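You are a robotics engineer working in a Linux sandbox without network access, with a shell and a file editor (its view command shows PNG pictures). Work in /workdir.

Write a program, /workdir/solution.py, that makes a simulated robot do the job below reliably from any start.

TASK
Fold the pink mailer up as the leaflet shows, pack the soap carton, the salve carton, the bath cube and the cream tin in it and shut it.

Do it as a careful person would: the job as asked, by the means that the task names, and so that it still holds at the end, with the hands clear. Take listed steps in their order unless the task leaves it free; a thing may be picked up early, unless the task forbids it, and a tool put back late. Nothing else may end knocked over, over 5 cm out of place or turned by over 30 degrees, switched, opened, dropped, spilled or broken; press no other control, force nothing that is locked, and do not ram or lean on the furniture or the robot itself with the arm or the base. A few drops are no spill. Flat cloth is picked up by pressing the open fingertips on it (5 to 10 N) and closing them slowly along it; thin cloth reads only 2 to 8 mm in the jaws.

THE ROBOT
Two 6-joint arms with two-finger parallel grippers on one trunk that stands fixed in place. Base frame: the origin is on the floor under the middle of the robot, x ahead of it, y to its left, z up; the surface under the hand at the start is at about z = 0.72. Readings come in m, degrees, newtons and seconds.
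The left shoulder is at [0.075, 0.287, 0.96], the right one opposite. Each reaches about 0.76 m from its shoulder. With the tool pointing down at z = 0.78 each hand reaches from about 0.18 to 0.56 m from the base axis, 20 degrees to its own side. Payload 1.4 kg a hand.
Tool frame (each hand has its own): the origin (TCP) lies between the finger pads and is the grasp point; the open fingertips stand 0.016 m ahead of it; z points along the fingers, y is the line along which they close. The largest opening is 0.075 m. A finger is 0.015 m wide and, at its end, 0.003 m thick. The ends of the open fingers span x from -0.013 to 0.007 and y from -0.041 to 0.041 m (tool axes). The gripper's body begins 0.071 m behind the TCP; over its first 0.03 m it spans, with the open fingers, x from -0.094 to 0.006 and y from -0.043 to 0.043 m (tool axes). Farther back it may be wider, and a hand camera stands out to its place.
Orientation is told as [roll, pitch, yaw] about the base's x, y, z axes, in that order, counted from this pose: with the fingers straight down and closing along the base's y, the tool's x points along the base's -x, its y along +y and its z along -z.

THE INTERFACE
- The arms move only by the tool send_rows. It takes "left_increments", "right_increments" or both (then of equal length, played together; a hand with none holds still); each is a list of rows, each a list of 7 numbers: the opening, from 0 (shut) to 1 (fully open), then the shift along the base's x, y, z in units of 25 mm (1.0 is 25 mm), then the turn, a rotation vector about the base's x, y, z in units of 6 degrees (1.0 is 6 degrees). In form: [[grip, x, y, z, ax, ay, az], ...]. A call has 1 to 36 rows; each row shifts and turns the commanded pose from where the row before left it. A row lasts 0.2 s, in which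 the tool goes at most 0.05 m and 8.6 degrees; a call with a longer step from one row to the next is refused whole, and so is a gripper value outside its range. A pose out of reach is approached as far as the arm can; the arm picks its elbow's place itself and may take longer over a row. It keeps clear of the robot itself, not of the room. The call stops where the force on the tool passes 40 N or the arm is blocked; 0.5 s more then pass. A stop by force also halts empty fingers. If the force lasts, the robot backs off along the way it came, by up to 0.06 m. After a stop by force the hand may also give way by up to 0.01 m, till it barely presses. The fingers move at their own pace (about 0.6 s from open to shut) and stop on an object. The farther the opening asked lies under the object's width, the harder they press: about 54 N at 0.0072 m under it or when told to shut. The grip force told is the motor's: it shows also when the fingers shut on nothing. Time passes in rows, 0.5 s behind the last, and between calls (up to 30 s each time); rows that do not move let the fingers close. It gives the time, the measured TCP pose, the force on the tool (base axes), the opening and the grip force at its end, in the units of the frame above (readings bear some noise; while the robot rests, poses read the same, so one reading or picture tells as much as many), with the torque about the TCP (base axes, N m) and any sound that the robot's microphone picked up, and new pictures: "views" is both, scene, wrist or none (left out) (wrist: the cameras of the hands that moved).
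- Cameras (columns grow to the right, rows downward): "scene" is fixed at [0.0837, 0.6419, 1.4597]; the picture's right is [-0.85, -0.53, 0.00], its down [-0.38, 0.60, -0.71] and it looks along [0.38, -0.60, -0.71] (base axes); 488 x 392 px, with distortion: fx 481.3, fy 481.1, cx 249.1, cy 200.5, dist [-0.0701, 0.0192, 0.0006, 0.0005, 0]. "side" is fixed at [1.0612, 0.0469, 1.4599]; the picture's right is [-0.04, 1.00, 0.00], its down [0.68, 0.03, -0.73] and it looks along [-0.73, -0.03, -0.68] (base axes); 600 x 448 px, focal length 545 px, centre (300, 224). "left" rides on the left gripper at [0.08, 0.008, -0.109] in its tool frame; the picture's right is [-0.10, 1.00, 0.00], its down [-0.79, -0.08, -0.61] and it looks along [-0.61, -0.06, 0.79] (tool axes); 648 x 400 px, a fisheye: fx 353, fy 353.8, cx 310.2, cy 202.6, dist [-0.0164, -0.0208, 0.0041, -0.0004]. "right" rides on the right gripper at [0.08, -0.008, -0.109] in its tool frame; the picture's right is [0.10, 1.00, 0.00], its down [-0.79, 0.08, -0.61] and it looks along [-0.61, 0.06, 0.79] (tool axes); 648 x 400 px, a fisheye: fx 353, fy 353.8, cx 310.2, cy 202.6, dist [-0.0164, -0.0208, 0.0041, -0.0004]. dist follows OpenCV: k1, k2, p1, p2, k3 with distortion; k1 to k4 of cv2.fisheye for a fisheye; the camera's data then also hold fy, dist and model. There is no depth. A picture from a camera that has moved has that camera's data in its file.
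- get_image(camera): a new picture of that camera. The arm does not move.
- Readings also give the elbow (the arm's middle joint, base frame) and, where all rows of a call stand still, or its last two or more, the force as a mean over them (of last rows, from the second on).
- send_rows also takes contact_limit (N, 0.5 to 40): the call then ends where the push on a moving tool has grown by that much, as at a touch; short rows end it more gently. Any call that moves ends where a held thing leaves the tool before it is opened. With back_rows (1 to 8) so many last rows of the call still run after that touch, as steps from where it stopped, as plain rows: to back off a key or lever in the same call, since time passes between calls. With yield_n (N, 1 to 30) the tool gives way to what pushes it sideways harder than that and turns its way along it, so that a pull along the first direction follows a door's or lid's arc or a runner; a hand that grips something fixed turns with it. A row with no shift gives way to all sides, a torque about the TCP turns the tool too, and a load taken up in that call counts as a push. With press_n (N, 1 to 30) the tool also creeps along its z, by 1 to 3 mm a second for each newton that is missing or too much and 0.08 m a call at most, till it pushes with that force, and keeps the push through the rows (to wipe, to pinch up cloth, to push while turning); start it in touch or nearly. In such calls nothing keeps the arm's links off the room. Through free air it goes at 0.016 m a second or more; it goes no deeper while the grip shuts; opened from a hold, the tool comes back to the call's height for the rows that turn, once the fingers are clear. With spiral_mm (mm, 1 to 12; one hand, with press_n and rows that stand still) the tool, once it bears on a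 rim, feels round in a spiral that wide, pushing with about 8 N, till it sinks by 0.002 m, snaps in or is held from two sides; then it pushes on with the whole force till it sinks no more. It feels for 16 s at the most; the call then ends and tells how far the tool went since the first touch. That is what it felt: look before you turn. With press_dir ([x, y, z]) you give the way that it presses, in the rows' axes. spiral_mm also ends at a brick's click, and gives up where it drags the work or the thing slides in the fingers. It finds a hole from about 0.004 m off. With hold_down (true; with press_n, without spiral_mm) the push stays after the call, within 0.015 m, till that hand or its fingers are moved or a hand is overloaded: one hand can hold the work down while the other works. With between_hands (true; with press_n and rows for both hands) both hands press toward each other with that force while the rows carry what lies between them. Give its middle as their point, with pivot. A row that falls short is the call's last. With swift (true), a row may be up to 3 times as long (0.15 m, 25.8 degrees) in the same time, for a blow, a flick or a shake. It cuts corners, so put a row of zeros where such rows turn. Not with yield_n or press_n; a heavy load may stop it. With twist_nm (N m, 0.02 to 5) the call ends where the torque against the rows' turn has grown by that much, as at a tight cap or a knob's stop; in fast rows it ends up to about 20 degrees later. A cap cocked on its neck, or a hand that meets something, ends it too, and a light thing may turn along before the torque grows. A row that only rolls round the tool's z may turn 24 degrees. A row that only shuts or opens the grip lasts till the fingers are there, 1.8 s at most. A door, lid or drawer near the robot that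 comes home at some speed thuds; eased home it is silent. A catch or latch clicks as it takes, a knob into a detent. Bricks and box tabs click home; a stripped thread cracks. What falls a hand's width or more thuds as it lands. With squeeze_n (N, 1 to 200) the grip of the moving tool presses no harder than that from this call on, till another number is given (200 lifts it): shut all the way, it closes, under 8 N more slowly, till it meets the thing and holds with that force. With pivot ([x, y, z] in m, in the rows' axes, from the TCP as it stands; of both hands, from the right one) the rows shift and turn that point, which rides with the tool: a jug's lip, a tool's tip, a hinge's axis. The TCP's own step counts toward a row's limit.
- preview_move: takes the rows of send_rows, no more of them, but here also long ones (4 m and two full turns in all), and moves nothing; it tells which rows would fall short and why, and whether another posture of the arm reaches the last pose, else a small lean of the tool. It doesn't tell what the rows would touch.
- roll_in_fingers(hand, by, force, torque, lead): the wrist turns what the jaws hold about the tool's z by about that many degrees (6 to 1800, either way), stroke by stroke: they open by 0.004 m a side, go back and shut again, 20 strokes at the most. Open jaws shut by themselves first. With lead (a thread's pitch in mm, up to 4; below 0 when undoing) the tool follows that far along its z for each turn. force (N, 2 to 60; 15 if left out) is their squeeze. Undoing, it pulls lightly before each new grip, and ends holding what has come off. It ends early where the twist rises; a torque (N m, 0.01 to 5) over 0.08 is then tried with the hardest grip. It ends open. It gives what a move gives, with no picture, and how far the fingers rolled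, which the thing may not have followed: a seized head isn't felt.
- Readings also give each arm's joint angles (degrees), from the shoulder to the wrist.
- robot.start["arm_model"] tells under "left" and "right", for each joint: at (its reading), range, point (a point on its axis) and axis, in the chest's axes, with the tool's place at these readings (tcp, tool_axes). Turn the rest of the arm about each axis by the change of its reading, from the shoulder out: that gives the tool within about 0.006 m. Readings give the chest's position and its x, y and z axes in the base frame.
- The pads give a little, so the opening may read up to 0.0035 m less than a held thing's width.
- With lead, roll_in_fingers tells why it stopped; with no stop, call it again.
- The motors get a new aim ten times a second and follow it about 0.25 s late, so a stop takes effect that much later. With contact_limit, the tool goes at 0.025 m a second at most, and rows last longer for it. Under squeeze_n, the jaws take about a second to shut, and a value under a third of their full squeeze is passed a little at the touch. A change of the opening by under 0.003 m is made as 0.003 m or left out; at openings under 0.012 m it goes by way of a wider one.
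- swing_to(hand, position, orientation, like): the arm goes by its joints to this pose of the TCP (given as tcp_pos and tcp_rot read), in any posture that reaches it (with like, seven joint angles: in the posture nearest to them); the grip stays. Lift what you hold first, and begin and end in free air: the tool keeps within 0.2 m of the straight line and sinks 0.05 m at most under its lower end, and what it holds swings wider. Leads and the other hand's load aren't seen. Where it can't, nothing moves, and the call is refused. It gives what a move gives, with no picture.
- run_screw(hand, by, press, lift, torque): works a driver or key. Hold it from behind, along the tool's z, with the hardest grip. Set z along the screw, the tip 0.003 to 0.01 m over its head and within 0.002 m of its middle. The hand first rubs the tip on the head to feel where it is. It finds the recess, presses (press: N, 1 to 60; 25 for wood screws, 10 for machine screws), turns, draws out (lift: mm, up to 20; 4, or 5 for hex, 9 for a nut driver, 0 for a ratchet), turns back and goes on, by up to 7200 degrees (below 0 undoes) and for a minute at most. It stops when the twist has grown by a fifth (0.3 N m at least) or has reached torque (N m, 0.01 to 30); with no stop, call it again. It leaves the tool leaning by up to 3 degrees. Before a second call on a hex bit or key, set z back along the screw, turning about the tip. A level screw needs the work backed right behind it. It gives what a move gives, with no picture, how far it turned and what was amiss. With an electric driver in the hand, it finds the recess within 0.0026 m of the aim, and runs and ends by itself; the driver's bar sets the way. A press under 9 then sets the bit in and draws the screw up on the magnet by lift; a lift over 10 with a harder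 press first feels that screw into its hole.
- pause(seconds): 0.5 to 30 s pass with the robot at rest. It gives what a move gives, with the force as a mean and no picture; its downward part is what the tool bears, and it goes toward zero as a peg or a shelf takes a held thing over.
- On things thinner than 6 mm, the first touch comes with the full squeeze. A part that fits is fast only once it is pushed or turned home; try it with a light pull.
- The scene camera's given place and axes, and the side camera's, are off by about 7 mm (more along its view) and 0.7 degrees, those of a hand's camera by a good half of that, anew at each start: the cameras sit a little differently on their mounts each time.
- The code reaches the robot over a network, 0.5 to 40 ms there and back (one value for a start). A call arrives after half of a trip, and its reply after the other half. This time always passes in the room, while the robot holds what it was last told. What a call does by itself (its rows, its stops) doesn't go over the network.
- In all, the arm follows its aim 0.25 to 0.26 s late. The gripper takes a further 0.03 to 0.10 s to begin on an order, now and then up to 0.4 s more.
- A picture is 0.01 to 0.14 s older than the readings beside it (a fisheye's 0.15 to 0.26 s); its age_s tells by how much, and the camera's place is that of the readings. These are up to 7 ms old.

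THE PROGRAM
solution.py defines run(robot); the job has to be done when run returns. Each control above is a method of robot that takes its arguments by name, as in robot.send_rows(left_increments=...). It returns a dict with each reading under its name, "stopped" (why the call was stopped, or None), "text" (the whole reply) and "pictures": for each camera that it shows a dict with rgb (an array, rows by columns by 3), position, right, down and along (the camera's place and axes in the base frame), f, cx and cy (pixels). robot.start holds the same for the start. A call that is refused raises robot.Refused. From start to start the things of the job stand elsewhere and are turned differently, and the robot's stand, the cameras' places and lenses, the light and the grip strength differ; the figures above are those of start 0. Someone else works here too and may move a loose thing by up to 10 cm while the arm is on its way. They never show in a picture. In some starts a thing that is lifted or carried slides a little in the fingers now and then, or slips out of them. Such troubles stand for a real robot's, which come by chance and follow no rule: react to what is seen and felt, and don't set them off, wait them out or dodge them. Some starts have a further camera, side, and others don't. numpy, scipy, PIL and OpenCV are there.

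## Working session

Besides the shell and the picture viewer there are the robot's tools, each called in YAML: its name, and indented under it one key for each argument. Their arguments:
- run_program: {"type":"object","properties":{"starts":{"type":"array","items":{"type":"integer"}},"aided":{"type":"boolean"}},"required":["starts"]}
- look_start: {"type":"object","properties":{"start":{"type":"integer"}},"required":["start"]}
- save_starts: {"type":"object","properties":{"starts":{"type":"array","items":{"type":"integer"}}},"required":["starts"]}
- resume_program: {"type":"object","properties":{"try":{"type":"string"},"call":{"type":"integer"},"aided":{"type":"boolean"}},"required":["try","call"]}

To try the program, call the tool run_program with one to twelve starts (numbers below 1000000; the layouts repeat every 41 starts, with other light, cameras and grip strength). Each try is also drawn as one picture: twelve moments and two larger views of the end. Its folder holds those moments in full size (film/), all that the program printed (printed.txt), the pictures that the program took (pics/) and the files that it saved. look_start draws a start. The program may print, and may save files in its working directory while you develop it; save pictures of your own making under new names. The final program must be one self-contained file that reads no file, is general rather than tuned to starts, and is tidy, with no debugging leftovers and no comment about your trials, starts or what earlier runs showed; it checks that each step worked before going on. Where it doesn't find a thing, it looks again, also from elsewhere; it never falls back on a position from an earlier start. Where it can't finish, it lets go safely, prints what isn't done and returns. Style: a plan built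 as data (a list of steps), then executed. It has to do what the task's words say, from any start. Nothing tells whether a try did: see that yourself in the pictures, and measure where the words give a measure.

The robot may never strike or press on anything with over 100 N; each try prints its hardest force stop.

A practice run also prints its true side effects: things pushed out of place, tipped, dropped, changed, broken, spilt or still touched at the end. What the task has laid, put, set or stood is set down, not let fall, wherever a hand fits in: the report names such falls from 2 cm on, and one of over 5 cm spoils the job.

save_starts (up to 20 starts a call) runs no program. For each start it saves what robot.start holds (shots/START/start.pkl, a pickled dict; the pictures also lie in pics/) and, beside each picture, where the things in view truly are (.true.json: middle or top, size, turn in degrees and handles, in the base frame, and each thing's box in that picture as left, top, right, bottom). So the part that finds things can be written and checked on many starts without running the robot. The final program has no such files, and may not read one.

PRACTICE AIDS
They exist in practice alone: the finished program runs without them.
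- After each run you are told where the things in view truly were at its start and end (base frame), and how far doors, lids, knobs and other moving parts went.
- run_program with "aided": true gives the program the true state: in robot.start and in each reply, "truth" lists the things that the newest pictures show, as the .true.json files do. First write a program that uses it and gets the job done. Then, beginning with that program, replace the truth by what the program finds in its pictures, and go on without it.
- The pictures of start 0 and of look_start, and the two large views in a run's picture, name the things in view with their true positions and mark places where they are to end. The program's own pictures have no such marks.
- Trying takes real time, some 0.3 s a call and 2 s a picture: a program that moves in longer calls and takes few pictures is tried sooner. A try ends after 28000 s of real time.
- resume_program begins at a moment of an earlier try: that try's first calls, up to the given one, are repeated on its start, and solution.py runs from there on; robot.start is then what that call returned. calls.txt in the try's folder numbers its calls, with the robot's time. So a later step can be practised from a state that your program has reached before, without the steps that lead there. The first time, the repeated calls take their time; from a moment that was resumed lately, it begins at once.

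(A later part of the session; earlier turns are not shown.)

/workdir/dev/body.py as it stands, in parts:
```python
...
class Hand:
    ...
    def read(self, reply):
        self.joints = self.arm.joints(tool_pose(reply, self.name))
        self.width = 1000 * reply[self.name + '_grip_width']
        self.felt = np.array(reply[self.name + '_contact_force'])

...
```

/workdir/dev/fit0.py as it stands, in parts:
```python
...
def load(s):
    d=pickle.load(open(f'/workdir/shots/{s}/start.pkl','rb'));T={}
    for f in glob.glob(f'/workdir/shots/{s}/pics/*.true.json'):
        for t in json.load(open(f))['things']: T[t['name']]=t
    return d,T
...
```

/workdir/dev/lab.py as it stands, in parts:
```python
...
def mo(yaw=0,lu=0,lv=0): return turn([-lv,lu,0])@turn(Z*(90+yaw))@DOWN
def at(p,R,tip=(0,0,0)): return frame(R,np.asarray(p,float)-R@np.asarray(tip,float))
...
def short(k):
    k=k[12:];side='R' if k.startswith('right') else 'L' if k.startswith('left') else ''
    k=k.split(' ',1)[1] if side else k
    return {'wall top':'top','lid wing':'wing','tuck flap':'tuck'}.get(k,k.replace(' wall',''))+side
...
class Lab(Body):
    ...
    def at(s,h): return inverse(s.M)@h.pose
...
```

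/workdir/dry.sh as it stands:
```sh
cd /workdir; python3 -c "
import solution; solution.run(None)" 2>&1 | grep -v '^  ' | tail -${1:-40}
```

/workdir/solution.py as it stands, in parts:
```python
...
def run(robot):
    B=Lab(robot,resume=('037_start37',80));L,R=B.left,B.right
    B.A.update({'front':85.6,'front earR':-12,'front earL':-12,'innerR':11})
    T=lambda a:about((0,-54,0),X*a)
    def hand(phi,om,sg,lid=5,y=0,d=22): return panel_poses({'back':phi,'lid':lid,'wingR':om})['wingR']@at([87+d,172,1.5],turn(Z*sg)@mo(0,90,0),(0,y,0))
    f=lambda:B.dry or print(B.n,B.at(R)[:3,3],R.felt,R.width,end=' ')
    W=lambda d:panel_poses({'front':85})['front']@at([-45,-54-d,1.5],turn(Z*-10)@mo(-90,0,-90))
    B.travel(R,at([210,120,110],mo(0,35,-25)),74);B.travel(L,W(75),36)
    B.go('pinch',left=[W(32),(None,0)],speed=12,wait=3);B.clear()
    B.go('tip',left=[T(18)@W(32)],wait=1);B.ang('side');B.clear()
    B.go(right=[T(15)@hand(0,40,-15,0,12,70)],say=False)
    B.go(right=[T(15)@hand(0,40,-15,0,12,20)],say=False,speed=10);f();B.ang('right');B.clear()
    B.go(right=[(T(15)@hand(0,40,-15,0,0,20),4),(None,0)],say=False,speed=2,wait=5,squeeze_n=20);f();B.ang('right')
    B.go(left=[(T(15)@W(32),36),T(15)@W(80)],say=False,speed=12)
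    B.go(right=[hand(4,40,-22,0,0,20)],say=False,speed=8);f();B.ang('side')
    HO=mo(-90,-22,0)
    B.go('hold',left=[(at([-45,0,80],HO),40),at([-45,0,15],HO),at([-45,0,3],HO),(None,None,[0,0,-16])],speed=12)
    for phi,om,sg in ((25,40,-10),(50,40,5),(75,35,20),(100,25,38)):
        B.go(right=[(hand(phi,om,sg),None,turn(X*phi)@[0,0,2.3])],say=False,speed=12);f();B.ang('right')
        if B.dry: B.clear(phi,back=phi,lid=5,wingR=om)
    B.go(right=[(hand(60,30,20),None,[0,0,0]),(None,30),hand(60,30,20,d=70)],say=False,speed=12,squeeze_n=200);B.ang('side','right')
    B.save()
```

```bash
cd /workdir/dev; cat body.py lab.py
```

```text
from kin import *
import functools
from scipy.spatial import cKDTree
from scipy.spatial.distance import cdist

# ---------------------------------------------------------------- moving the hands
# Poses are those of the point between the fingers' ends, with the tool's axes, in
# the world: the base's frame, raised to the table.

HANDS = ('left', 'right')
TABLE = frame(origin=(0, 0, 720))
TIPS = frame(origin=(0, 0, 15.5))
OPEN = 75.0
TRUNK = np.array([(-200, -450, 120), (110, 450, 180)])
STIFFNESS = np.array([78.0, 78.0, 78.0, 10.0, 10.0, 10.0])
FRICTION = np.array([0.25, 0.76, 0.28, 0.15, 0.34, 0.35])


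FINGER = np.array([(0, -6, 6, 2.5), (15, -19, 7, 5), (35, -37, 8, 10), (50, -53, 9, 17), (63, -84, 10, 28)], float)


class Trouble(Exception):
    """A step did not go as planned."""


def block(*spans, step=14.0):
    """Points on the faces of a box."""
    axes = [np.linspace(a, b, math.ceil((b - a) / step) + 1) for a, b in spans]
    grid = np.stack(np.meshgrid(*axes), -1).reshape(-1, 3)
    return grid[np.any([(grid[:, i] == a) | (grid[:, i] == b) for i, (a, b) in enumerate(spans)], 0)]


def finger_points(opening):
    points = []
    for depth in (0, 7, 15, 25, 35, 43, 50, 57, 63):
        low, high, thick = (np.interp(depth, FINGER[:, 0], FINGER[:, i]) for i in (1, 2, 3))
        for x in np.linspace(low, high, 3 + depth // 15):
            points += [(x, s * (opening / 2 + y), -depth) for s in (1, -1) for y in (0, thick)]
    return np.array(points)


@functools.lru_cache(maxsize=None)
def hand_shape(opening, side):
    """Balls (x, y, z, radius) that stand for the gripper, in the frame of its tips."""
    wide = max(30 + opening / 2, 66 - opening / 2)
    points = np.concatenate([finger_points(opening), block((-94, 10), (-wide, wide), (-88, -68), step=20),
                             block((-94, 6), (-43, 43), (-102, -88), step=20)])
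    balls = [(-44, 0, -depth, 31) for depth in (120, 140, 160, 185)] + [(-80, 0, -112, 18), (86, -8 * side, -138, 19)]
    balls += [(x, -8 * side, -138, 7) for x in range(-10, 70, 10)]
    return np.concatenate([np.c_[points, np.zeros(len(points))], balls])


def gap(first, second):
    return (cdist(first[:, :3], second[:, :3]) - first[:, 3:] - second[:, 3]).min()


class Hand:
    """One arm with what is known of its errors, and what it was last told."""

    def __init__(self, name, start):
        self.name = name
        self.side = 1 if name == 'right' else -1
        self.arm = Arm(start['arm_model'][name], np.array(start['chest position']))
        self.friction = FRICTION.copy()
        self.way = np.zeros(6)
        self.force = np.zeros(6)
        self.set_errors(np.zeros(18))
        self.read(start)
        self.aim = tool_pose(start, name)
        self.goal, self.opening = self.pose, min(OPEN, self.width)
        self.wanted = self.joints

    def set_errors(self, errors):
        """Offsets of the joints, of the camera on the hand and of the arm's foot: six numbers each."""
        self.errors = errors
        self.offsets = errors[:6] * [0, 1, 1, 1, 1, 1]
        foot = frame(origin=self.arm.points[0])
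        self.base = inverse(TABLE) @ foot @ nudge(errors[12:]) @ inverse(foot)

    def read(self, reply):
        self.joints = self.arm.joints(tool_pose(reply, self.name))
        self.width = 1000 * reply[self.name + '_grip_width']
        self.felt = np.array(reply[self.name + '_contact_force'])

    def pose_at(self, joints):
        return self.base @ self.arm.chain(joints + self.offsets)[0] @ TIPS

    @property
    def pose(self):
        return self.pose_at(self.joints)

    def joints_for(self, pose):
        joints = self.arm.joints(inverse(self.base) @ pose @ inverse(TIPS))
        return None if joints is None else joints - self.offsets

    def margin(self, pose):
        return self.arm.margin(self.joints_for(pose))

    def shape(self, pose, opening):
        """Balls that stand for the hand and its arm, in the world."""
        hand = hand_shape(2 * round(float(opening) / 2), self.side)
        tool, points, axes = self.arm.chain(self.joints_for(pose) + self.offsets)
        _, shoulder, elbow, wrist, yoke, _ = carry(self.base, points)
        centre = carry(self.base @ tool, self.arm.centre)
        links = [np.c_[np.linspace(shoulder, elbow, 8), np.full(8, 36)], np.c_[np.linspace(elbow, wrist, 9), np.full(9, 36)],
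                 [(*wrist, 45), (*(centre + 65 * unit(yoke - centre)), 37), (*(wrist + centre) / 2, 36)]]
        return np.concatenate([np.c_[carry(pose, hand[:, :3]), hand[:, 3]], *links])

    def levers(self, joints):
        """The joints' torques for a unit push of the tips along, and a unit twist about, each of the world's axes."""
        tool, points, axes = self.arm.chain(joints)
        return np.c_[np.cross(axes, (tool @ TIPS)[:3, 3] - points) / 1000, axes]

    def rows_to(self, pose, opening, force):
        """Rows that bring the tips to a pose and push there, led ahead by the joints' friction and give."""
        joints = self.joints_for(pose)
        self.way = np.clip(self.way + (joints - self.wanted) / 0.03, -1, 1)
        lead = self.friction * self.way + np.degrees(self.levers(joints) @ force / STIFFNESS)
        aim = self.arm.chain(joints + lead)[0]
        step = np.r_[(aim - self.aim)[:3, 3] / 25, turn_of(aim[:3, :3] @ self.aim[:3, :3].T) / 6]
        self.aim, self.wanted, self.goal, self.opening, self.force = aim, joints, pose, opening, force
        return [min(1.0, max(0.0, opening / OPEN)), *step]


class Body:
    """Both hands."""

    def __init__(self, robot):
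        self.robot = robot
        self.hands = {name: Hand(name, robot.start) for name in HANDS}
        self.left, self.right = self.hands.values()
        self.reply = robot.start

    def lay_out(self, paths, speed):
        """Cuts paths of (pose, opening, force) into steps of one row, the same number for each hand."""
        steps = {hand: [(hand.goal, hand.opening, hand.force)] for hand in paths}
        for index in range(max(map(len, paths.values()))):
            legs, count = {}, 1
            for hand, path in paths.items():
                begin = steps[hand][-1]
                point = path[index] if index < len(path) else begin
                point = point if isinstance(point, tuple) else (point,)
                end = tuple(old if new is None else np.asarray(new, float)
                            for old, new in zip(begin, point + (None, None)))
                far = np.linalg.norm((end[0] - begin[0])[:3, 3]) / speed
                round_ = np.linalg.norm(turn_of(end[0][:3, :3] @ begin[0][:3, :3].T)) / min(8.0, 2 + speed / 4)
                count = max(count, math.ceil(max(far, round_, np.linalg.norm((end[2] - begin[2]) * [1, 1, 1, 5, 5, 5]) / 4)))
                legs[hand] = begin, end
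            for hand, (begin, end) in legs.items():
                for share in np.arange(1, count + 1) / count:
                    steps[hand].append((blend(begin[0], end[0], share), begin[1] + share * (end[1] - begin[1]),
                                        begin[2] + share * (end[2] - begin[2])))
        return {hand: list_[1:] for hand, list_ in steps.items()}

    def check(self, steps):
        """Raises where a hand would not reach, or the arms would meet."""
        for hand, list_ in steps.items():
            for pose, _, _ in list_:
                if hand.margin(pose) < 1:
                    raise Trouble(f'the {hand.name} hand cannot reach {pose[:3, 3].round()}')
        shapes = {hand: hand.shape(hand.goal, hand.opening) for hand in self.hands.values()}
        least = min(8.0, gap(*shapes.values()) - 1)
        for index in range(len(next(iter(steps.values())))):
            shapes.update({hand: hand.shape(*list_[index][:2]) for hand, list_ in steps.items()})
            if gap(*shapes.values()) < least:
                raise Trouble('the arms would meet')

    def move(self, paths, speed=30.0, wait=0, views='none', **options):
        steps = self.lay_out(paths, speed)
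        self.check(steps)
        rows = {hand: [] for hand in steps}
        for index in range(len(next(iter(steps.values())))):
            new = {hand: hand.rows_to(*list_[index]) for hand, list_ in steps.items()}
            parts = math.ceil(max(max(np.linalg.norm(row[1:4]) / 1.95, np.linalg.norm(row[4:]) / 1.4, 1e-9)
                                  for row in new.values()))
            for hand, row in new.items():
                rows[hand] += [[float(row[0]), *(float(v) / parts for v in row[1:])]] * parts
        for list_ in rows.values():
            list_ += [[list_[-1][0], 0, 0, 0, 0, 0, 0]] * wait
        total = len(next(iter(rows.values())))
        for first in range(0, total, 36):
            calls = {hand.name + '_increments': list_[first:first + 36] for hand, list_ in rows.items()}
            reply = self.robot.send_rows(views=views if first + 36 >= total else 'none', **calls, **options)
            self.take(reply)
            if reply['stopped'] or any('out of reach' in key for key in reply):
                for hand in rows:
                    hand.aim, hand.goal, hand.wanted = tool_pose(reply, hand.name), hand.pose, hand.joints
                    hand.force = np.zeros(6)
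                raise Trouble(f'a move was stopped: {reply["stopped"]}')
        return reply

    def route(self, hand, poses):
        """Poses along a way through these, on which the joints turn evenly; None where one is out of reach."""
        if min(map(hand.margin, poses)) < 1:
            return None
        way = []
        for a, b in zip(poses, poses[1:]):
            first, last = hand.joints_for(a), hand.joints_for(b)
            count = math.ceil(max(np.linalg.norm((b - a)[:3, 3]) / 30, np.abs(last - first).max() / 6, 1e-9))
            way += [hand.pose_at(first + share * (last - first)) for share in np.arange(1, count + 1) / count] + [b]
        return way

    def room(self, hand, pose, opening, things):
        """How far the hand and its arm keep from the things, the table, the trunk and the other arm."""
        shape = hand.shape(pose, opening)
        other = self.left if hand is self.right else self.right
        upper = np.delete(shape, np.s_[-20:-12], 0)
        trunk = np.linalg.norm(np.maximum(np.maximum(TRUNK[0] - upper[:, :3], upper[:, :3] - TRUNK[1]), 0), axis=1)
        near = things.query(shape[:, :3], distance_upper_bound=100)[0]
        return min((near - shape[:, 3]).min(), (shape[:, 2] - shape[:, 3]).min(), (trunk - upper[:, 3]).min() - 12,
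                   gap(shape, other.shape(other.goal, other.opening)) - 6)

    def find_way(self, hand, pose, opening, points):
        """A clear way to a pose: straight, over the top, or round by poses drawn at random."""
        def raised(base, height, aside=0):
            return frame(base[:3, :3], [base[0, 3], base[1, 3] - hand.side * aside, max(height, base[2, 3])])

        def detours():
            yield []
            for aside in (0, 60, 120):
                for height in (70, 110, 150, 200):
                    yield [raised(here, height, aside), raised(pose, height, aside)]
            for _ in range(150):
                yield [frame(turn(draw.normal(0, 12, 3)) @ end[:3, :3], end[:3, 3] + draw.normal([-30, -40 * hand.side, 60], 45))
                       for end in (here, pose)]

        if hand.margin(pose) < 1:
            raise Trouble(f'the {hand.name} hand cannot reach {pose[:3, 3].round()}')
        here, things, draw = hand.goal, cKDTree(points), np.random.default_rng(0)
        ends = [(end, self.room(hand, end, opening, things) - 1.5) for end in (here, pose)]
        for between in detours():
            way = self.route(hand, [here, *between, pose])
            if way and all(self.room(hand, step, opening, things) >= min(
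                    18, *(room + np.linalg.norm((step - end)[:3, 3]) / 8 for end, room in ends))
                    for step in way[len(way) // 2::4] + way):
                return way
        raise Trouble(f'no clear way for the {hand.name} hand to {pose[:3, 3].round()}')

    def take(self, reply):
        self.reply = reply
        for hand in self.hands.values():
            hand.read(reply)
# development harness round Body
from body import *
from model import *
import pickle,time,copy
np.set_printoptions(precision=1,suppress=True,linewidth=170)
def mo(yaw=0,lu=0,lv=0): return turn([-lv,lu,0])@turn(Z*(90+yaw))@DOWN
def at(p,R,tip=(0,0,0)): return frame(R,np.asarray(p,float)-R@np.asarray(tip,float))
def push(F,R,tip): return np.r_[F,np.cross(R@np.asarray(tip,float),F)/1000]
def short(k):
    k=k[12:];side='R' if k.startswith('right') else 'L' if k.startswith('left') else ''
    k=k.split(' ',1)[1] if side else k
    return {'wall top':'top','lid wing':'wing','tuck flap':'tuck'}.get(k,k.replace(' wall',''))+side
class Dry:
    def __init__(s,B): s.start={'t':0}
    def send_rows(s,**k): return dict(stopped=None,t=0,left_grasp_force=0,right_grasp_force=0)
class Lab(Body):
    def __init__(s,robot,start='37',resume=None):
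        s.log=[];s.truth={};s.n=0;s.t0=time.time();s.A={};s.dry=robot is None
        if s.dry: robot=Dry(s)
        if resume:
            s.log=pickle.load(open(f'/workdir/runs/{resume[0]}/log.pkl','rb'))[:resume[1]+1];s.n=resume[1]
            s.robot=robot;s.hands=copy.deepcopy(s.log[-1]['hands']);s.M=s.log[-1]['M'];s.A=dict(s.log[-1].get('A',{}));s.left,s.right=s.hands.values();s.reply=robot.start
            for h in s.hands.values(): h.force=np.r_[h.force,0,0,0][:6]
            return
        Body.__init__(s,robot);c=pickle.load(open('/workdir/dev/cal.pkl','rb'))
        for n,h in s.hands.items(): h.set_errors(c[start,n]);h.goal=h.pose
        s.note(robot.start);s.M=s.where();s.keep(robot.start)
    def note(s,r):
        for t in r.get('truth',[]) or []: s.truth[t['name']]=t
    def where(s):
        m=s.truth['pink mailer'];return frame(turn(Z*m['yaw']),[m['centre'][0]*1000,m['centre'][1]*1000,0])
    def keep(s,r): s.log.append(dict(r,hands=copy.deepcopy(s.hands),M=s.M,A=dict(s.A)))
    def take(s,r):
        if s.dry:
            for h in s.hands.values(): h.joints=h.wanted;h.width=h.opening
            s.reply=r;return
        Body.take(s,r);s.n+=1;s.note(r);s.keep(r)
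    def save(s):
        if s.dry: return
        pickle.dump(s.log,open('log.pkl','wb'));print('real',round(time.time()-s.t0),'sim',s.reply['t'])
    def look(s,c):
        r=s.robot.get_image(camera=c);s.note(r);s.n+=1;s.keep(r);return r['pictures'][c]
    def go(s,tag='',say=True,**k):
        paths={}
        for n in HANDS:
            if n in k:
                paths[s.hands[n]]=[]
                for w in k.pop(n):
                    w=(w if isinstance(w,tuple) else (w,))+(None,None)
                    paths[s.hands[n]].append((None if w[0] is None else s.M@w[0],w[1],None if w[2] is None else (np.r_[w[2],0,0,0][:6].reshape(2,3)@s.M[:3,:3].T).ravel()))
        try: r=s.move(paths,**k)
        except Trouble as e:
            print('TROUBLE',e);s.save();raise
        R=s.M[:3,:3].T
        if say and not s.dry: print(s.n,tag,*[f"{h.name[0]} {s.at(h)[:3,3]} off {R@(h.pose-h.goal)[:3,3]} F {R@h.felt} w {h.width:.1f}" for h in paths],*[f'{x}: {r[x]}' for x in r if 'sound' in x or 'heard' in x])
        return r
    def at(s,h): return inverse(s.M)@h.pose
    def ang(s,*cams,adopt=False):
        if s.dry: return
        s.truth={}
        for c in cams or ('side',): s.look(c)
        m=s.truth.get('pink mailer');o=''
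        if m:
            D=inverse(s.M)@s.where();o=f"at {D[:2,3]} {turn_of(D[:3,:3])[2]:.0f} z{m['centre'][2]} t{m['tilt']}"
            if adopt: s.M=s.where();s.log[-1]['M']=s.M
        new={short(k):t['now'] for k,t in s.truth.items() if 'now' in t}
        print('   ',s.n,o,{k:v for k,v in new.items() if abs(v-s.A.get(k,0))>=1.5});s.A.update(new);s.log[-1]['A']=dict(s.A)
    def travel(s,h,pose,w=None):
        w=h.opening if w is None else w
        way=s.find_way(h,s.M@pose,w,Mailer(s.M,s.A).points())
        return s.move({h:[(p,w) for p in way]},speed=40)
    def clear(s,tag='',**A):
        s.A.update(A)
        if s.dry:
            from off import report
            print(tag,report(s.M,s.A,**{n:(inverse(s.M)@h.goal,h.opening) for n,h in s.hands.items()}),'lead',[round(np.linalg.norm((h.aim-h.arm.chain(h.wanted)[0])[:3,3])) for h in s.hands.values()])
def flip(B,h,edge,out,O0,span,roll,F=28,lift=4,N=12,say=True):
    """edge: point on the card's edge; out: outward direction; O0: upright hand closing along out; span: anchor to edge"""
    out=np.asarray(out,float);s=np.sign(O0[:,1]@out);ax=np.cross(out,Z);x=6*np.sign(round(-O0[2,0],2))
    I=lambda w:(x,-s*w/2,0);U=lambda w:(x,s*w/2,0);n=h.name
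    p=np.asarray(edge,float)-span*out+[0,0,3];w=span+5;O=turn(ax*-math.degrees(3/w))@O0
    go=lambda path,**k:B.go(**{n:path},say=False,**k)
    f=lambda t:say and print(B.n,t,carry(B.at(h),I(h.width)).round(1),carry(B.at(h),U(h.width)).round(1),'w',round(h.width,1),B.reply[n+'_grasp_force'],end=' ')
    go([(at(p+[0,0,70],O,I(w)),w)])
    go([at(p+[0,0,12],O,I(w))]);go([at(p,O,I(w)),(None,None,push([0,0,-F],O,I(w))+push([0,0,-3],O,U(w)))],speed=4,wait=1);f('set')
    go([(at(p,O,I(span)),span-6,push([0,0,-F],O,I(span))+push([0,0,-2],O,U(span)))],wait=5,squeeze_n=N);f('grip')
    path=[]
    for a in (3,8,*np.linspace(14,roll,4)):
        O=turn(ax*a)@O0;path.append((at(p,O,I(span)),None,push([0,0,-F],O,I(span))+push([0,0,lift*min(1,a/8)],O,U(span))))
    go(path,wait=2);f('top')
    if say: B.ang(n)
    go([(None,min(75,span+14)),(at(p+4*out,O,I(span)),None,[0,0,0]),at(p+4*out+[0,0,60],O0,I(span))],squeeze_n=200)
```

```bash
cd /workdir/dev; cat off.py fit0.py cal0.py cal1.py mont.py; ls ../runs | tail -5; ls ../shots/37 ../shots/37/pics
```

```text
# offline design helpers
from lab import *
_d=pickle.load(open('/workdir/shots/37/start.pkl','rb'))
L,R=Hand('left',_d),Hand('right',_d)
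def std(x=380,y=0,yaw=-90): return frame(turn(Z*yaw),[x,y,0])
def panel_gaps(balls,ang,skip=()):
    """balls in the mailer frame -> least distance to each panel"""
    P=panel_poses(ang);o={}
    for n,(_,_,_,ol) in PANELS.items():
        if n in skip: continue
        q=carry(inverse(P[n]),balls[:,:3]);a=np.array(ol,float);b=np.roll(a,-1,0);e=b-a
        t=np.clip(((q[:,None,:2]-a)*e).sum(-1)/((e*e).sum(-1)+1e-9),0,1);d=np.linalg.norm(q[:,None,:2]-a-t[...,None]*e,axis=-1).min(1)
        ins=(((a[:,1]>q[:,1:2])!=(b[:,1]>q[:,1:2]))&(q[:,:1]<a[:,0]+(q[:,1:2]-a[:,1])*e[:,0]/(e[:,1]+1e-12))).sum(1)%2==1
        o[n]=(np.hypot(np.where(ins,0,d),q[:,2]-1.5)-1.5-balls[:,3]).min()
    return o
def report(M,ang,near=12,**hs):
    sh={};out=[]
    for n,(T,w) in hs.items():
        h={'left':L,'right':R}[n];m=h.margin(M@T)
        if m<-50: out.append(f'{n[0]} unreachable');continue
        s=h.shape(M@T,w);sh[n]=s;b=np.c_[carry(inverse(M),s[:,:3]),s[:,3]]
        body=np.r_[s[:-20],s[-7:]]
        bar=np.linalg.norm(np.maximum(np.maximum(np.array([-200,-450,120])-body[:,:3],body[:,:3]-[110,450,180]),0),axis=1)-body[:,3]
        out.append(f"{n[0]} m{m:.0f} z{(s[:,2]-s[:,3])[40:].min():.0f} bar{bar.min():.0f} "+' '.join(f'{p}:{g:.0f}' for p,g in panel_gaps(b,ang).items() if g<near))
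    if len(sh)==2: out.append(f'hands {gap(*sh.values()):.0f}')
    return ' | '.join(out)
from model import *
import pickle,glob,json
def load(s):
    d=pickle.load(open(f'/workdir/shots/{s}/start.pkl','rb'));T={}
    for f in glob.glob(f'/workdir/shots/{s}/pics/*.true.json'):
        for t in json.load(open(f))['things']: T[t['name']]=t
    return d,T
def mframe(T):
    m=T['pink mailer'];return frame(turn(Z*m['yaw']),[m['centre'][0]*1000,m['centre'][1]*1000,720])
def redness(rgb):
    f=rgb.astype(np.float32)
    return (f[...,0]-f[...,1])/(f[...,0]+f[...,1]+10)
def rect(p,C,ur=(-250,250),vr=(-140,290),z=CARD,res=0.5,img=None):
    U,V=np.meshgrid(np.arange(ur[0],ur[1],res),np.arange(vr[1],vr[0],-res))
    return sample(p['rgb'] if img is None else img,project(p,C,np.stack([U,V,0*U+z],-1)))
def silhouette(p,C,poses):
    m=np.zeros(p['rgb'].shape[:2],np.uint8)
    for i,l in FACES:
        cv2.fillPoly(m,[np.round(project(p,C,carry(poses[NAMES[i]],l))*16).astype(np.int32)],255,shift=4)
    return m
def fit_flat(p,C,reaches=(40,30,20,12,8,5,4,4)):
    poses=panel_poses({});f=p['rgb'].astype(np.float32)
    red=redness(p['rgb']);diff=f[...,0]-f[...,1];val=f.max(-1)
    for reach in reaches:
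        m=silhouette(p,C,poses)
        q=project(p,C,RIM);t=unit(project(p,C,RIM+RIM_ALONG)-q);n=np.c_[t[:,1],-t[:,0]]
        a=sample(m,(q+1.5*n)[None],128)[0];b=sample(m,(q-1.5*n)[None],128)[0]
        n[a>b]*=-1
        far=sample(m,(q+4*n)[None],128)[0]
        ok=(np.minimum(a,b)<60)&(np.maximum(a,b)>200)&(far<30)
        half=np.array([ (project(p,C,RIM*[1,1,0]+[0,0,CARD]-RIM*[0,0,1])-q)[i]@n[i] for i in range(0)])
        other=project(p,C,RIM*[1,1,-1]+[0,0,CARD]); ok&=((other-q)*n).sum(1)<=0
        idx=np.where(ok)[0];q=q[idx];n=n[idx]
        s=np.arange(-reach-3,reach+3.1,.5)
        pts=q[:,None]+s[None,:,None]*n[:,None]
        D=sample(diff,pts,np.nan);V=sample(val,pts,np.nan);Rr=sample(red,pts,np.nan)
        g=D[:,4:-8]-D[:,8:-4]
        good=(Rr[:,:-12]>.09)&(Rr[:,12:]<.04)&(V[:,12:]>70)&(V[:,:-12]>100)
        g=np.where(good,g,0);g=np.nan_to_num(g)
        j=(g/(1+(s[6:-6]/reach)**2)).argmax(1);r=np.arange(len(j));k=g[r,j]>15
        w=np.clip(j[:,None]+np.arange(-3,4),0,g.shape[1]-1);gw=np.maximum(g[r[:,None],w]-.5*g[r,j][:,None],0)
        off=(gw*s[6:-6][w]).sum(1)/(gw.sum(1)+1e-9)
        idx=idx[k];n=n[k];tgt=q[k]+off[k,None]*n
        if len(idx)<30: return C,0,9
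        for it in range(3):
            res=lambda x:((project(p,nudge(x)@C,RIM[idx])-tgt)*n).sum(1)
            r0=res(np.zeros(6));J=np.array([(res(e*.01)-r0)/.01 for e in np.eye(6)]).T
            W=1/(1+(r0/(reach/5))**2)
            H=J.T@(J*W[:,None])+np.diag([1e-3]*3+[.05]*3)*reach
            C=nudge(-np.linalg.solve(H,J.T@(W*r0)))@C
    return C,len(idx),float(np.median(abs(r0)))
if __name__=='__main__':
    acc=0;cnt=0
    for s in range(40):
        d,T=load(s);M=mframe(T)
        for c in ['left','right']:
            p=d['pictures'][c];C0=inverse(M)@camera_pose(p);C,n,e=fit_flat(p,C0)
            E=inverse(C0)@C
            if s<12: print(s,c,n,round(e,2),(M[:3,:3]@(C[:3,3]-C0[:3,3])).round(1),turn_of(M[:3,:3]@C[:3,:3]@C0[:3,:3].T@M[:3,:3].T).round(1))
            if n>150 and e<.6:
                im=rect(p,C,res=.3).astype(np.float32);w=cv2.erode((im.max(-1)>75).astype(np.uint8),np.ones((15,15)))[...,None]
                acc=acc+im*w;cnt=cnt+w.astype(int)
    im=(acc/np.maximum(cnt,1)).astype(np.uint8)[...,::-1].copy()
    np.save('/tmp/avg.npy',im)
    im=im[:,im.shape[1]//2-100:].copy()
    for n,(_,_,_,o) in PANELS.items():
        o=np.array(o);cv2.polylines(im,[np.round(np.c_[(o[:,0]+30)/.3,(290-o[:,1])/.3]).astype(np.int32)],True,(255,0,0),1)
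    cv2.imwrite('/tmp/a.png',im)
from rig import *
from fit0 import *
from scipy.optimize import least_squares
import sys,os
np.set_printoptions(precision=2,suppress=True,linewidth=170)
def data(run):
    if os.path.exists(run+'/fits.pkl'): return pickle.load(open(run+'/fits.pkl','rb'))
    L=pickle.load(open(run+'/log.pkl','rb'));M=mframe({t['name']:t for t in L[0]['truth']});D=[]
    for i,r in enumerate(L):
        for h,p in r['pictures'].items():
            if h in H and i:
                C0=inverse(M)@camera_pose(p);C,n,e=fit_flat(p,C0,(50,40,30,20,12,8,5,4,4))
                D.append(dict(h=h,T=tool_pose(r,h),q=np.array(r[h+'_joint angles']),qp=np.array(L[i-1][h+'_joint angles']),C0=camera_pose(p),C=M@C,n=n,e=e,cmd=r.get('cmd'),F=r[h+'_contact_force']))
    o=(L[0]['arm_model'],M,D);pickle.dump(o,open(run+'/fits.pkl','wb'));return o
def grav(A,q):
    T,P,ax=A.chain(q)
    ms=[(1,(P[1]+P[2])/2,1.47),(2,(P[2]+P[3])/2,.98),(3,P[3]*.5+.5*carry(T,A.centre),.47),(4,carry(T,A.centre),.4),(5,carry(T,[-44,0,-95]),.55),(5,carry(T,[60,0,-110]),.08)]
    return np.array([sum(ax[j]@np.cross((p-P[j])/1000,[0,0,-9.81*m]) for k,p,m in ms if k>=j) for j in range(6)])
if __name__=='__main__':
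  for run in sys.argv[1:]:
    am,M,D=data(run)
    for h in H:
        A=Arm(am[h],np.array([0,0,.96]));d=[x for x in D if x['h']==h and x['e']<.45 and x['n']>110]
        print(run,h,len(d))
        mount=inverse(d[0]['T'])@d[0]['C0']
        for x in d:
            x['j']=A.joints(x['T']);x['g']=grav(A,x['j']);x['s']=np.sign(x['j']-x['qp'][A.moving])
        def res(p,mode):
            o=[]
            for x in d:
                q=x['j']+p[:6]+(mode>0)*p[15:21]*x['g']+(mode>1)*p[21:27]*x['s']+(mode>2)*p[27:33]*np.tanh(x['g']/.1)
                T=A.chain(q)[0];Tt=M@nudge([p[12],p[13],0,0,0,p[14]])@inverse(M)@x['C']@inverse(mount@nudge(p[6:12]))
                o+=[*(Tt[:3,3]-T[:3,3]),*(3*turn_of(Tt[:3,:3]@T[:3,:3].T))]
            return np.r_[o,p[:6]*.2,p[6:9]*.25,p[9:12]*2,p[12:15]*2,p[15:]*.3]
        for mode in range(4):
            s=least_squares(res,np.zeros(33),args=(mode,),loss='soft_l1');r=s.fun[:6*len(d)].reshape(-1,6)
            print(mode,np.sqrt((r**2).mean(0))/[1,1,1,3,3,3],'off',s.x[:6],'cam',s.x[6:12],s.x[12:15]);
            if mode>1:print('    ',s.x[15:21],s.x[21:27],s.x[27:])
from cal0 import *
out={}
for run in sys.argv[1:]:
    am,M,D=data(run)
    for h in H:
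        A=Arm(am[h],np.array([0,0,.96]));d=[x for x in D if x['h']==h and x['e']<.45 and x['n']>110]
        mount=inverse(d[0]['T'])@d[0]['C0']
        for x in d:
            x['j']=A.joints(x['T']);x['g']=grav(A,x['j']);x['s']=np.sign(x['j']-x['qp'][A.moving])
        def res(p,mode):
            o=[]
            for x in d:
                q=x['j']+p[:6]*[0,1,1,1,1,1]+(mode>0)*p[18:24]*x['g']+(mode>1)*p[24:30]*x['s']
                B=frame(origin=A.points[0]);T=B@nudge(p[12:18])@inverse(B)@A.chain(q)[0];Tt=x['C']@inverse(mount@nudge(p[6:12]))
                o+=[*(Tt[:3,3]-T[:3,3]),*(3*turn_of(Tt[:3,:3]@T[:3,:3].T))]
            return np.r_[o,p[:6]*.3,p[6:9]*.3,p[9:12]*2,p[12:15]*.15,p[15:18]*.5,p[18:24]*[1,5,5,1,1,1],p[24:]*2]
        print(run,h)
        for mode in (0,2):
            s=least_squares(res,np.zeros(30),args=(mode,),loss='soft_l1');r=s.fun[:6*len(d)].reshape(-1,6)
            print(mode,np.sqrt((r**2).mean(0))/[1,1,1,3,3,3],'off',s.x[1:6],'cam',s.x[6:12],s.x[12:18]);
            if mode>1:print('    ',s.x[18:24],s.x[24:])
            if mode==0: out[run[-2:],h]=s.x[:18]
        print('   track err by joint rms',np.sqrt(np.mean([(x['j']-A.joints(x['cmd']))**2 for x in d],0)),'xyz',np.sqrt(np.mean([(x['T']-x['cmd'])[:3,3]**2 for x in d],0)),np.mean([(x['T']-x['cmd'])[:3,3] for x in d],0))
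pickle.dump(out,open('cal.pkl','wb'))
import sys,cv2,numpy as np
def mont(files,out,cols,scale=1.0,labels=None):
    ims=[]
    for i,f in enumerate(files):
        im=cv2.imread(f) if isinstance(f,str) else f
        im=cv2.resize(im,None,fx=scale,fy=scale,interpolation=cv2.INTER_AREA if scale<1 else cv2.INTER_CUBIC)
        l=labels[i] if labels else (f.replace('/pics','')[-28:] if isinstance(f,str) else '')
        cv2.putText(im,l,(3,12),0,0.4,(0,255,255),1)
        ims.append(im)
    h=max(i.shape[0] for i in ims);w=max(i.shape[1] for i in ims)
    R=(len(ims)+cols-1)//cols
    M=np.zeros((R*h,cols*w,3),np.uint8)
    for k,i in enumerate(ims): M[k//cols*h:k//cols*h+i.shape[0],k%cols*w:k%cols*w+i.shape[1]]=i
    cv2.imwrite(out,M)
if __name__=='__main__':
    mont(sys.argv[4:],sys.argv[1],int(sys.argv[2]),float(sys.argv[3]))
033_start37
034_start37
035_start37
036_start37
037_start37
../shots/37:
pics
start.pkl

../shots/37/pics:
000_left.json
000_left.png
000_left.true.json
000_right.json
000_right.png
000_right.true.json
000_scene.json
000_scene.png
000_scene.true.json
000_side.json
000_side.png
000_side.true.json
```

View /workdir/start0/pics/000_side.png

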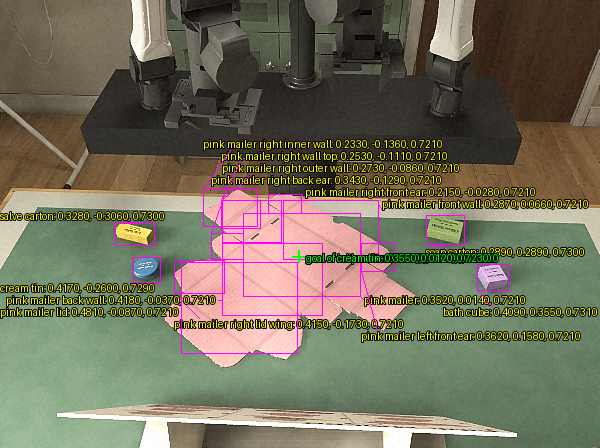

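View /workdir/start0/pics/000_scene.png

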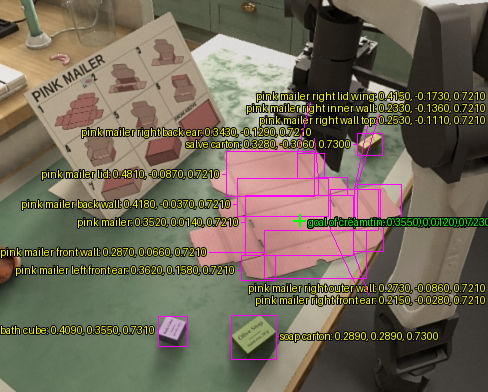

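```bash
cd /workdir; python3 - <<'E'
s=open('solution.py').read()
s=s.replace("HO=mo(-90,-22,0)","HO=mo(-90,-20,-12)").replace("(at([-45,0,80],HO),40),at([-45,0,15],HO),at([-45,0,3],HO)","(at([-55,-5,80],HO),0),at([-55,-5,15],HO),at([-55,-5,3],HO)")
s=s.replace("(75,35,20),(100,25,38)","(70,35,17),(85,30,28)")
open('solution.py','w').write(s)
E
./dry.sh
```

```text
 l m62 z56 bar162 front:-1 | r m55 z101 bar241  | hands 176 lead [7, 4]
 l m48 z49 bar123 front:6 | r m55 z101 bar241  | hands 201 lead [4, 4]
 l m48 z49 bar123 front:6 | r m47 z41 bar270  | hands 164 lead [4, 6]
25 l m61 z22 bar201 bottom:-1 front:5 front earL:10 | r m47 z50 bar248 wingR:-2 | hands 116 lead [89, 17]
50 l m61 z22 bar201 bottom:-1 front:5 front earL:10 | r m49 z74 bar226 wingR:-2 | hands 115 lead [89, 12]
70 l m61 z22 bar201 bottom:-1 front:5 front earL:10 | r m43 z79 bar201 wingR:-1 | hands 101 lead [89, 14]
85 l m61 z22 bar201 bottom:-1 front:5 lid:12 tuck:12 front earL:10 wingL:11 | r m36 z89 bar177 wingR:-2 | hands 96 lead [89, 16]
```

resume_program:
  try: "037_start37"
  call: 80
  aided: true

```text
start 37: the program ran to its end; ended at 158 s after 25 calls; force stops 0; side effects: parcel is still touched; picture: runs/038_start37/film.png
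truly, at the start (base frame, m): pink mailer middle [0.366, -0.018, 0.721], turned -85.0 degrees; soap carton middle [0.311, 0.261, 0.73], turned -88.0 degrees; pink mailer inside top [0.37, -0.017, 0.723], turned -85.0 degrees; salve carton middle [0.319, -0.34, 0.73], turned -75.0 degrees; bath cube middle [0.396, 0.298, 0.731], turned -88.0 degrees; cream tin middle [0.391, -0.326, 0.729], turned -92.0 degrees; pink mailer left outer wall middle [0.354, 0.109, 0.721], turned to -0.0 degrees (shut 90.0, open 0.0); pink mailer left wall top middle [0.351, 0.141, 0.721], turned to 0.0 degrees (shut 90.0, open 0.0); pink mailer left front ear middle [0.274, 0.092, 0.721], turned to -0.0 degrees (shut 90.0, open 0.0); pink mailer right inner wall middle [0.384, -0.209, 0.721], turned to 0.0 degrees (shut 90.0, open 0.0); pink mailer right wall top middle [0.381, -0.177, 0.721], turned to 0.0 degrees (shut 90.0, open 0.0); pink mailer left inner wall middle [0.348, 0.173, 0.721], turned to 0.0 degrees (shut 90.0, open 0.0); pink mailer right front ear middle [0.296, -0.144, 0.721], turned to -0.0 degrees (shut 90.0, open 0.0); pink mailer right outer wall middle [0.378, -0.145, 0.721], turned to -0.0 degrees (shut 90.0, open 0.0); pink mailer left back ear middle [0.436, 0.108, 0.721], turned to 0.0 degrees (shut 90.0, open 0.0); pink mailer front wall middle [0.284, -0.026, 0.721], turned to 0.0 degrees (shut 90.0, open 0.0)
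truly, at the end (base frame, m): pink mailer middle [0.404, 0.0, 0.721], turned -95.0 degrees; soap carton middle [0.311, 0.261, 0.73], turned -88.0 degrees; pink mailer inside top [0.408, -0.001, 0.723], turned -95.0 degrees; salve carton middle [0.319, -0.34, 0.73], turned -75.0 degrees; bath cube middle [0.396, 0.298, 0.731], turned -88.0 degrees; cream tin middle [0.391, -0.326, 0.729], turned -92.0 degrees; pink mailer left outer wall middle [0.415, 0.127, 0.722], turned to 0.1 degrees (shut 90.0, open 0.0); pink mailer left front ear middle [0.346, 0.123, 0.745], turned to -12.3 degrees (shut 90.0, open 0.0); pink mailer front wall middle [0.34, 0.005, 0.748], turned to 68.0 degrees (shut 90.0, open 0.0); pink mailer left wall top middle [0.418, 0.159, 0.722], turned to 0.8 degrees (shut 90.0, open 0.0); pink mailer left back ear middle [0.496, 0.111, 0.722], turned to 1.0 degrees (shut 90.0, open 0.0); pink mailer back wall middle [0.487, -0.008, 0.721], turned to -0.0 degrees (shut 90.0, open 0.0); pink mailer left inner wall middle [0.421, 0.19, 0.722], turned to 0.6 degrees (shut 90.0, open 0.0); pink mailer right back ear middle [0.476, -0.126, 0.722], turned to 0.0 degrees (shut 90.0, open 0.0); pink mailer right inner wall middle [0.388, -0.19, 0.732], turned to 11.3 degrees (shut 90.0, open 0.0); pink mailer right wall top middle [0.391, -0.16, 0.724], turned to 0.9 degrees (shut 90.0, open 0.0)
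truly, parts that move: pink mailer left outer wall turns from 90 (shut) to 0 (open) degrees: -0 at the start, -0 to 0.1 on the way, 0.1 at the end; pink mailer left wall top turns from 90 (shut) to 0 (open) degrees: 0 at the start, 0 to 0.8 on the way, 0.8 at the end; pink mailer left front ear turns from 90 (shut) to 0 (open) degrees: -0 at the start, -12.3 to -0 on the way, -12.3 at the end; pink mailer right inner wall turns from 90 (shut) to 0 (open) degrees: 0 at the start, 0 to 11.3 on the way, 11.3 at the end; pink mailer right wall top turns from 90 (shut) to 0 (open) degrees: 0 at the start, 0 to 0.9 on the way, 0.9 at the end; pink mailer left inner wall turns from 90 (shut) to 0 (open) degrees: 0 at the start, 0 to 0.6 on the way, 0.6 at the end; pink mailer right front ear turns from 90 (shut) to 0 (open) degrees: -0 at the start, -12.3 to -0 on the way, -12.3 at the end; pink mailer right outer wall turns from 90 (shut) to 0 (open) degrees: -0 at the start, -0 to 2.7 on the way, 2.7 at the end
83 pinch l [-46.  -57.9  32.1] off [-1.  -1.3 -1.2] F [-0.6 -0.1  1.9] w 2.5
84 tip l [-45.  -67.9  30.8] off [ 0.  -1.2  0. ] F [ 0.8  1.9 -1. ] w 2.5
    85 at [ 0.1 -1. ] 0 z0.722 t0 {'front': 66.8}
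87 [109.6 159.5  60.9] [-3.3 -0.7  1.6] 74.2     88 at [ 0.1 -1. ] 0 z0.722 t0 {}
89 [102.  159.   70.5] [ 2.3 -0.7 -1.3] 0.0     90 at [ 0.1 -1. ] 0 z0.722 t0 {}
92 [103.2 169.3  20.6] [-2.8  0.   1.3] 0.0     93 at [ 0.2 -2. ] 0 z0.722 t0 {'outerR': 2.7}
94 hold l [-59.  -11.7   0.8] off [-4.  -6.7 -2.2] F [ 0.7 -1.  18.9] w 0.0
95 [ 98.  150.5  77.3] [ 2.6  0.2 -2.4] 0.0     96 at [-0.8 -2.1] 0 z0.721 t0 {}
97 [ 98.5 107.3 104.9] [ 4.4 -0.7 -1.3] 0.0     98 at [-0.8 -2.1] 0 z0.721 t0 {}
99 [ 99.5  64.7 114.6] [ 1.7  1.  -1.7] 0.0     100 at [-0.8 -2.1] 0 z0.721 t0 {}
101 [102.4  32.3 111.4] [ 1.3  0.2 -2.5] 0.0     102 at [-0.8 -2.1] 0 z0.721 t0 {}
    105 at [-0.8 -2.1] 0 z0.721 t0 {}
real 83 sim 158.4
```

```bash
cd /workdir/dev; cat > /tmp/t.py <<'E'
from lab import *
L=pickle.load(open('/workdir/runs/038_start37/log.pkl','rb'))
for i,r in enumerate(L):
    if i<60: continue
    T={short(t['name']):t['now'] for t in r.get('truth',[]) or [] if 'now' in t}
    if T: print(i,round(r['t'],1),list(r['pictures']),{k:v for k,v in T.items() if 'front' in k or 'innerR' in k})
E
python3 - < /tmp/t.py
```

```text
Traceback (most recent call last):
  File "<stdin>", line 6, in <module>
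KeyError: 't'
```

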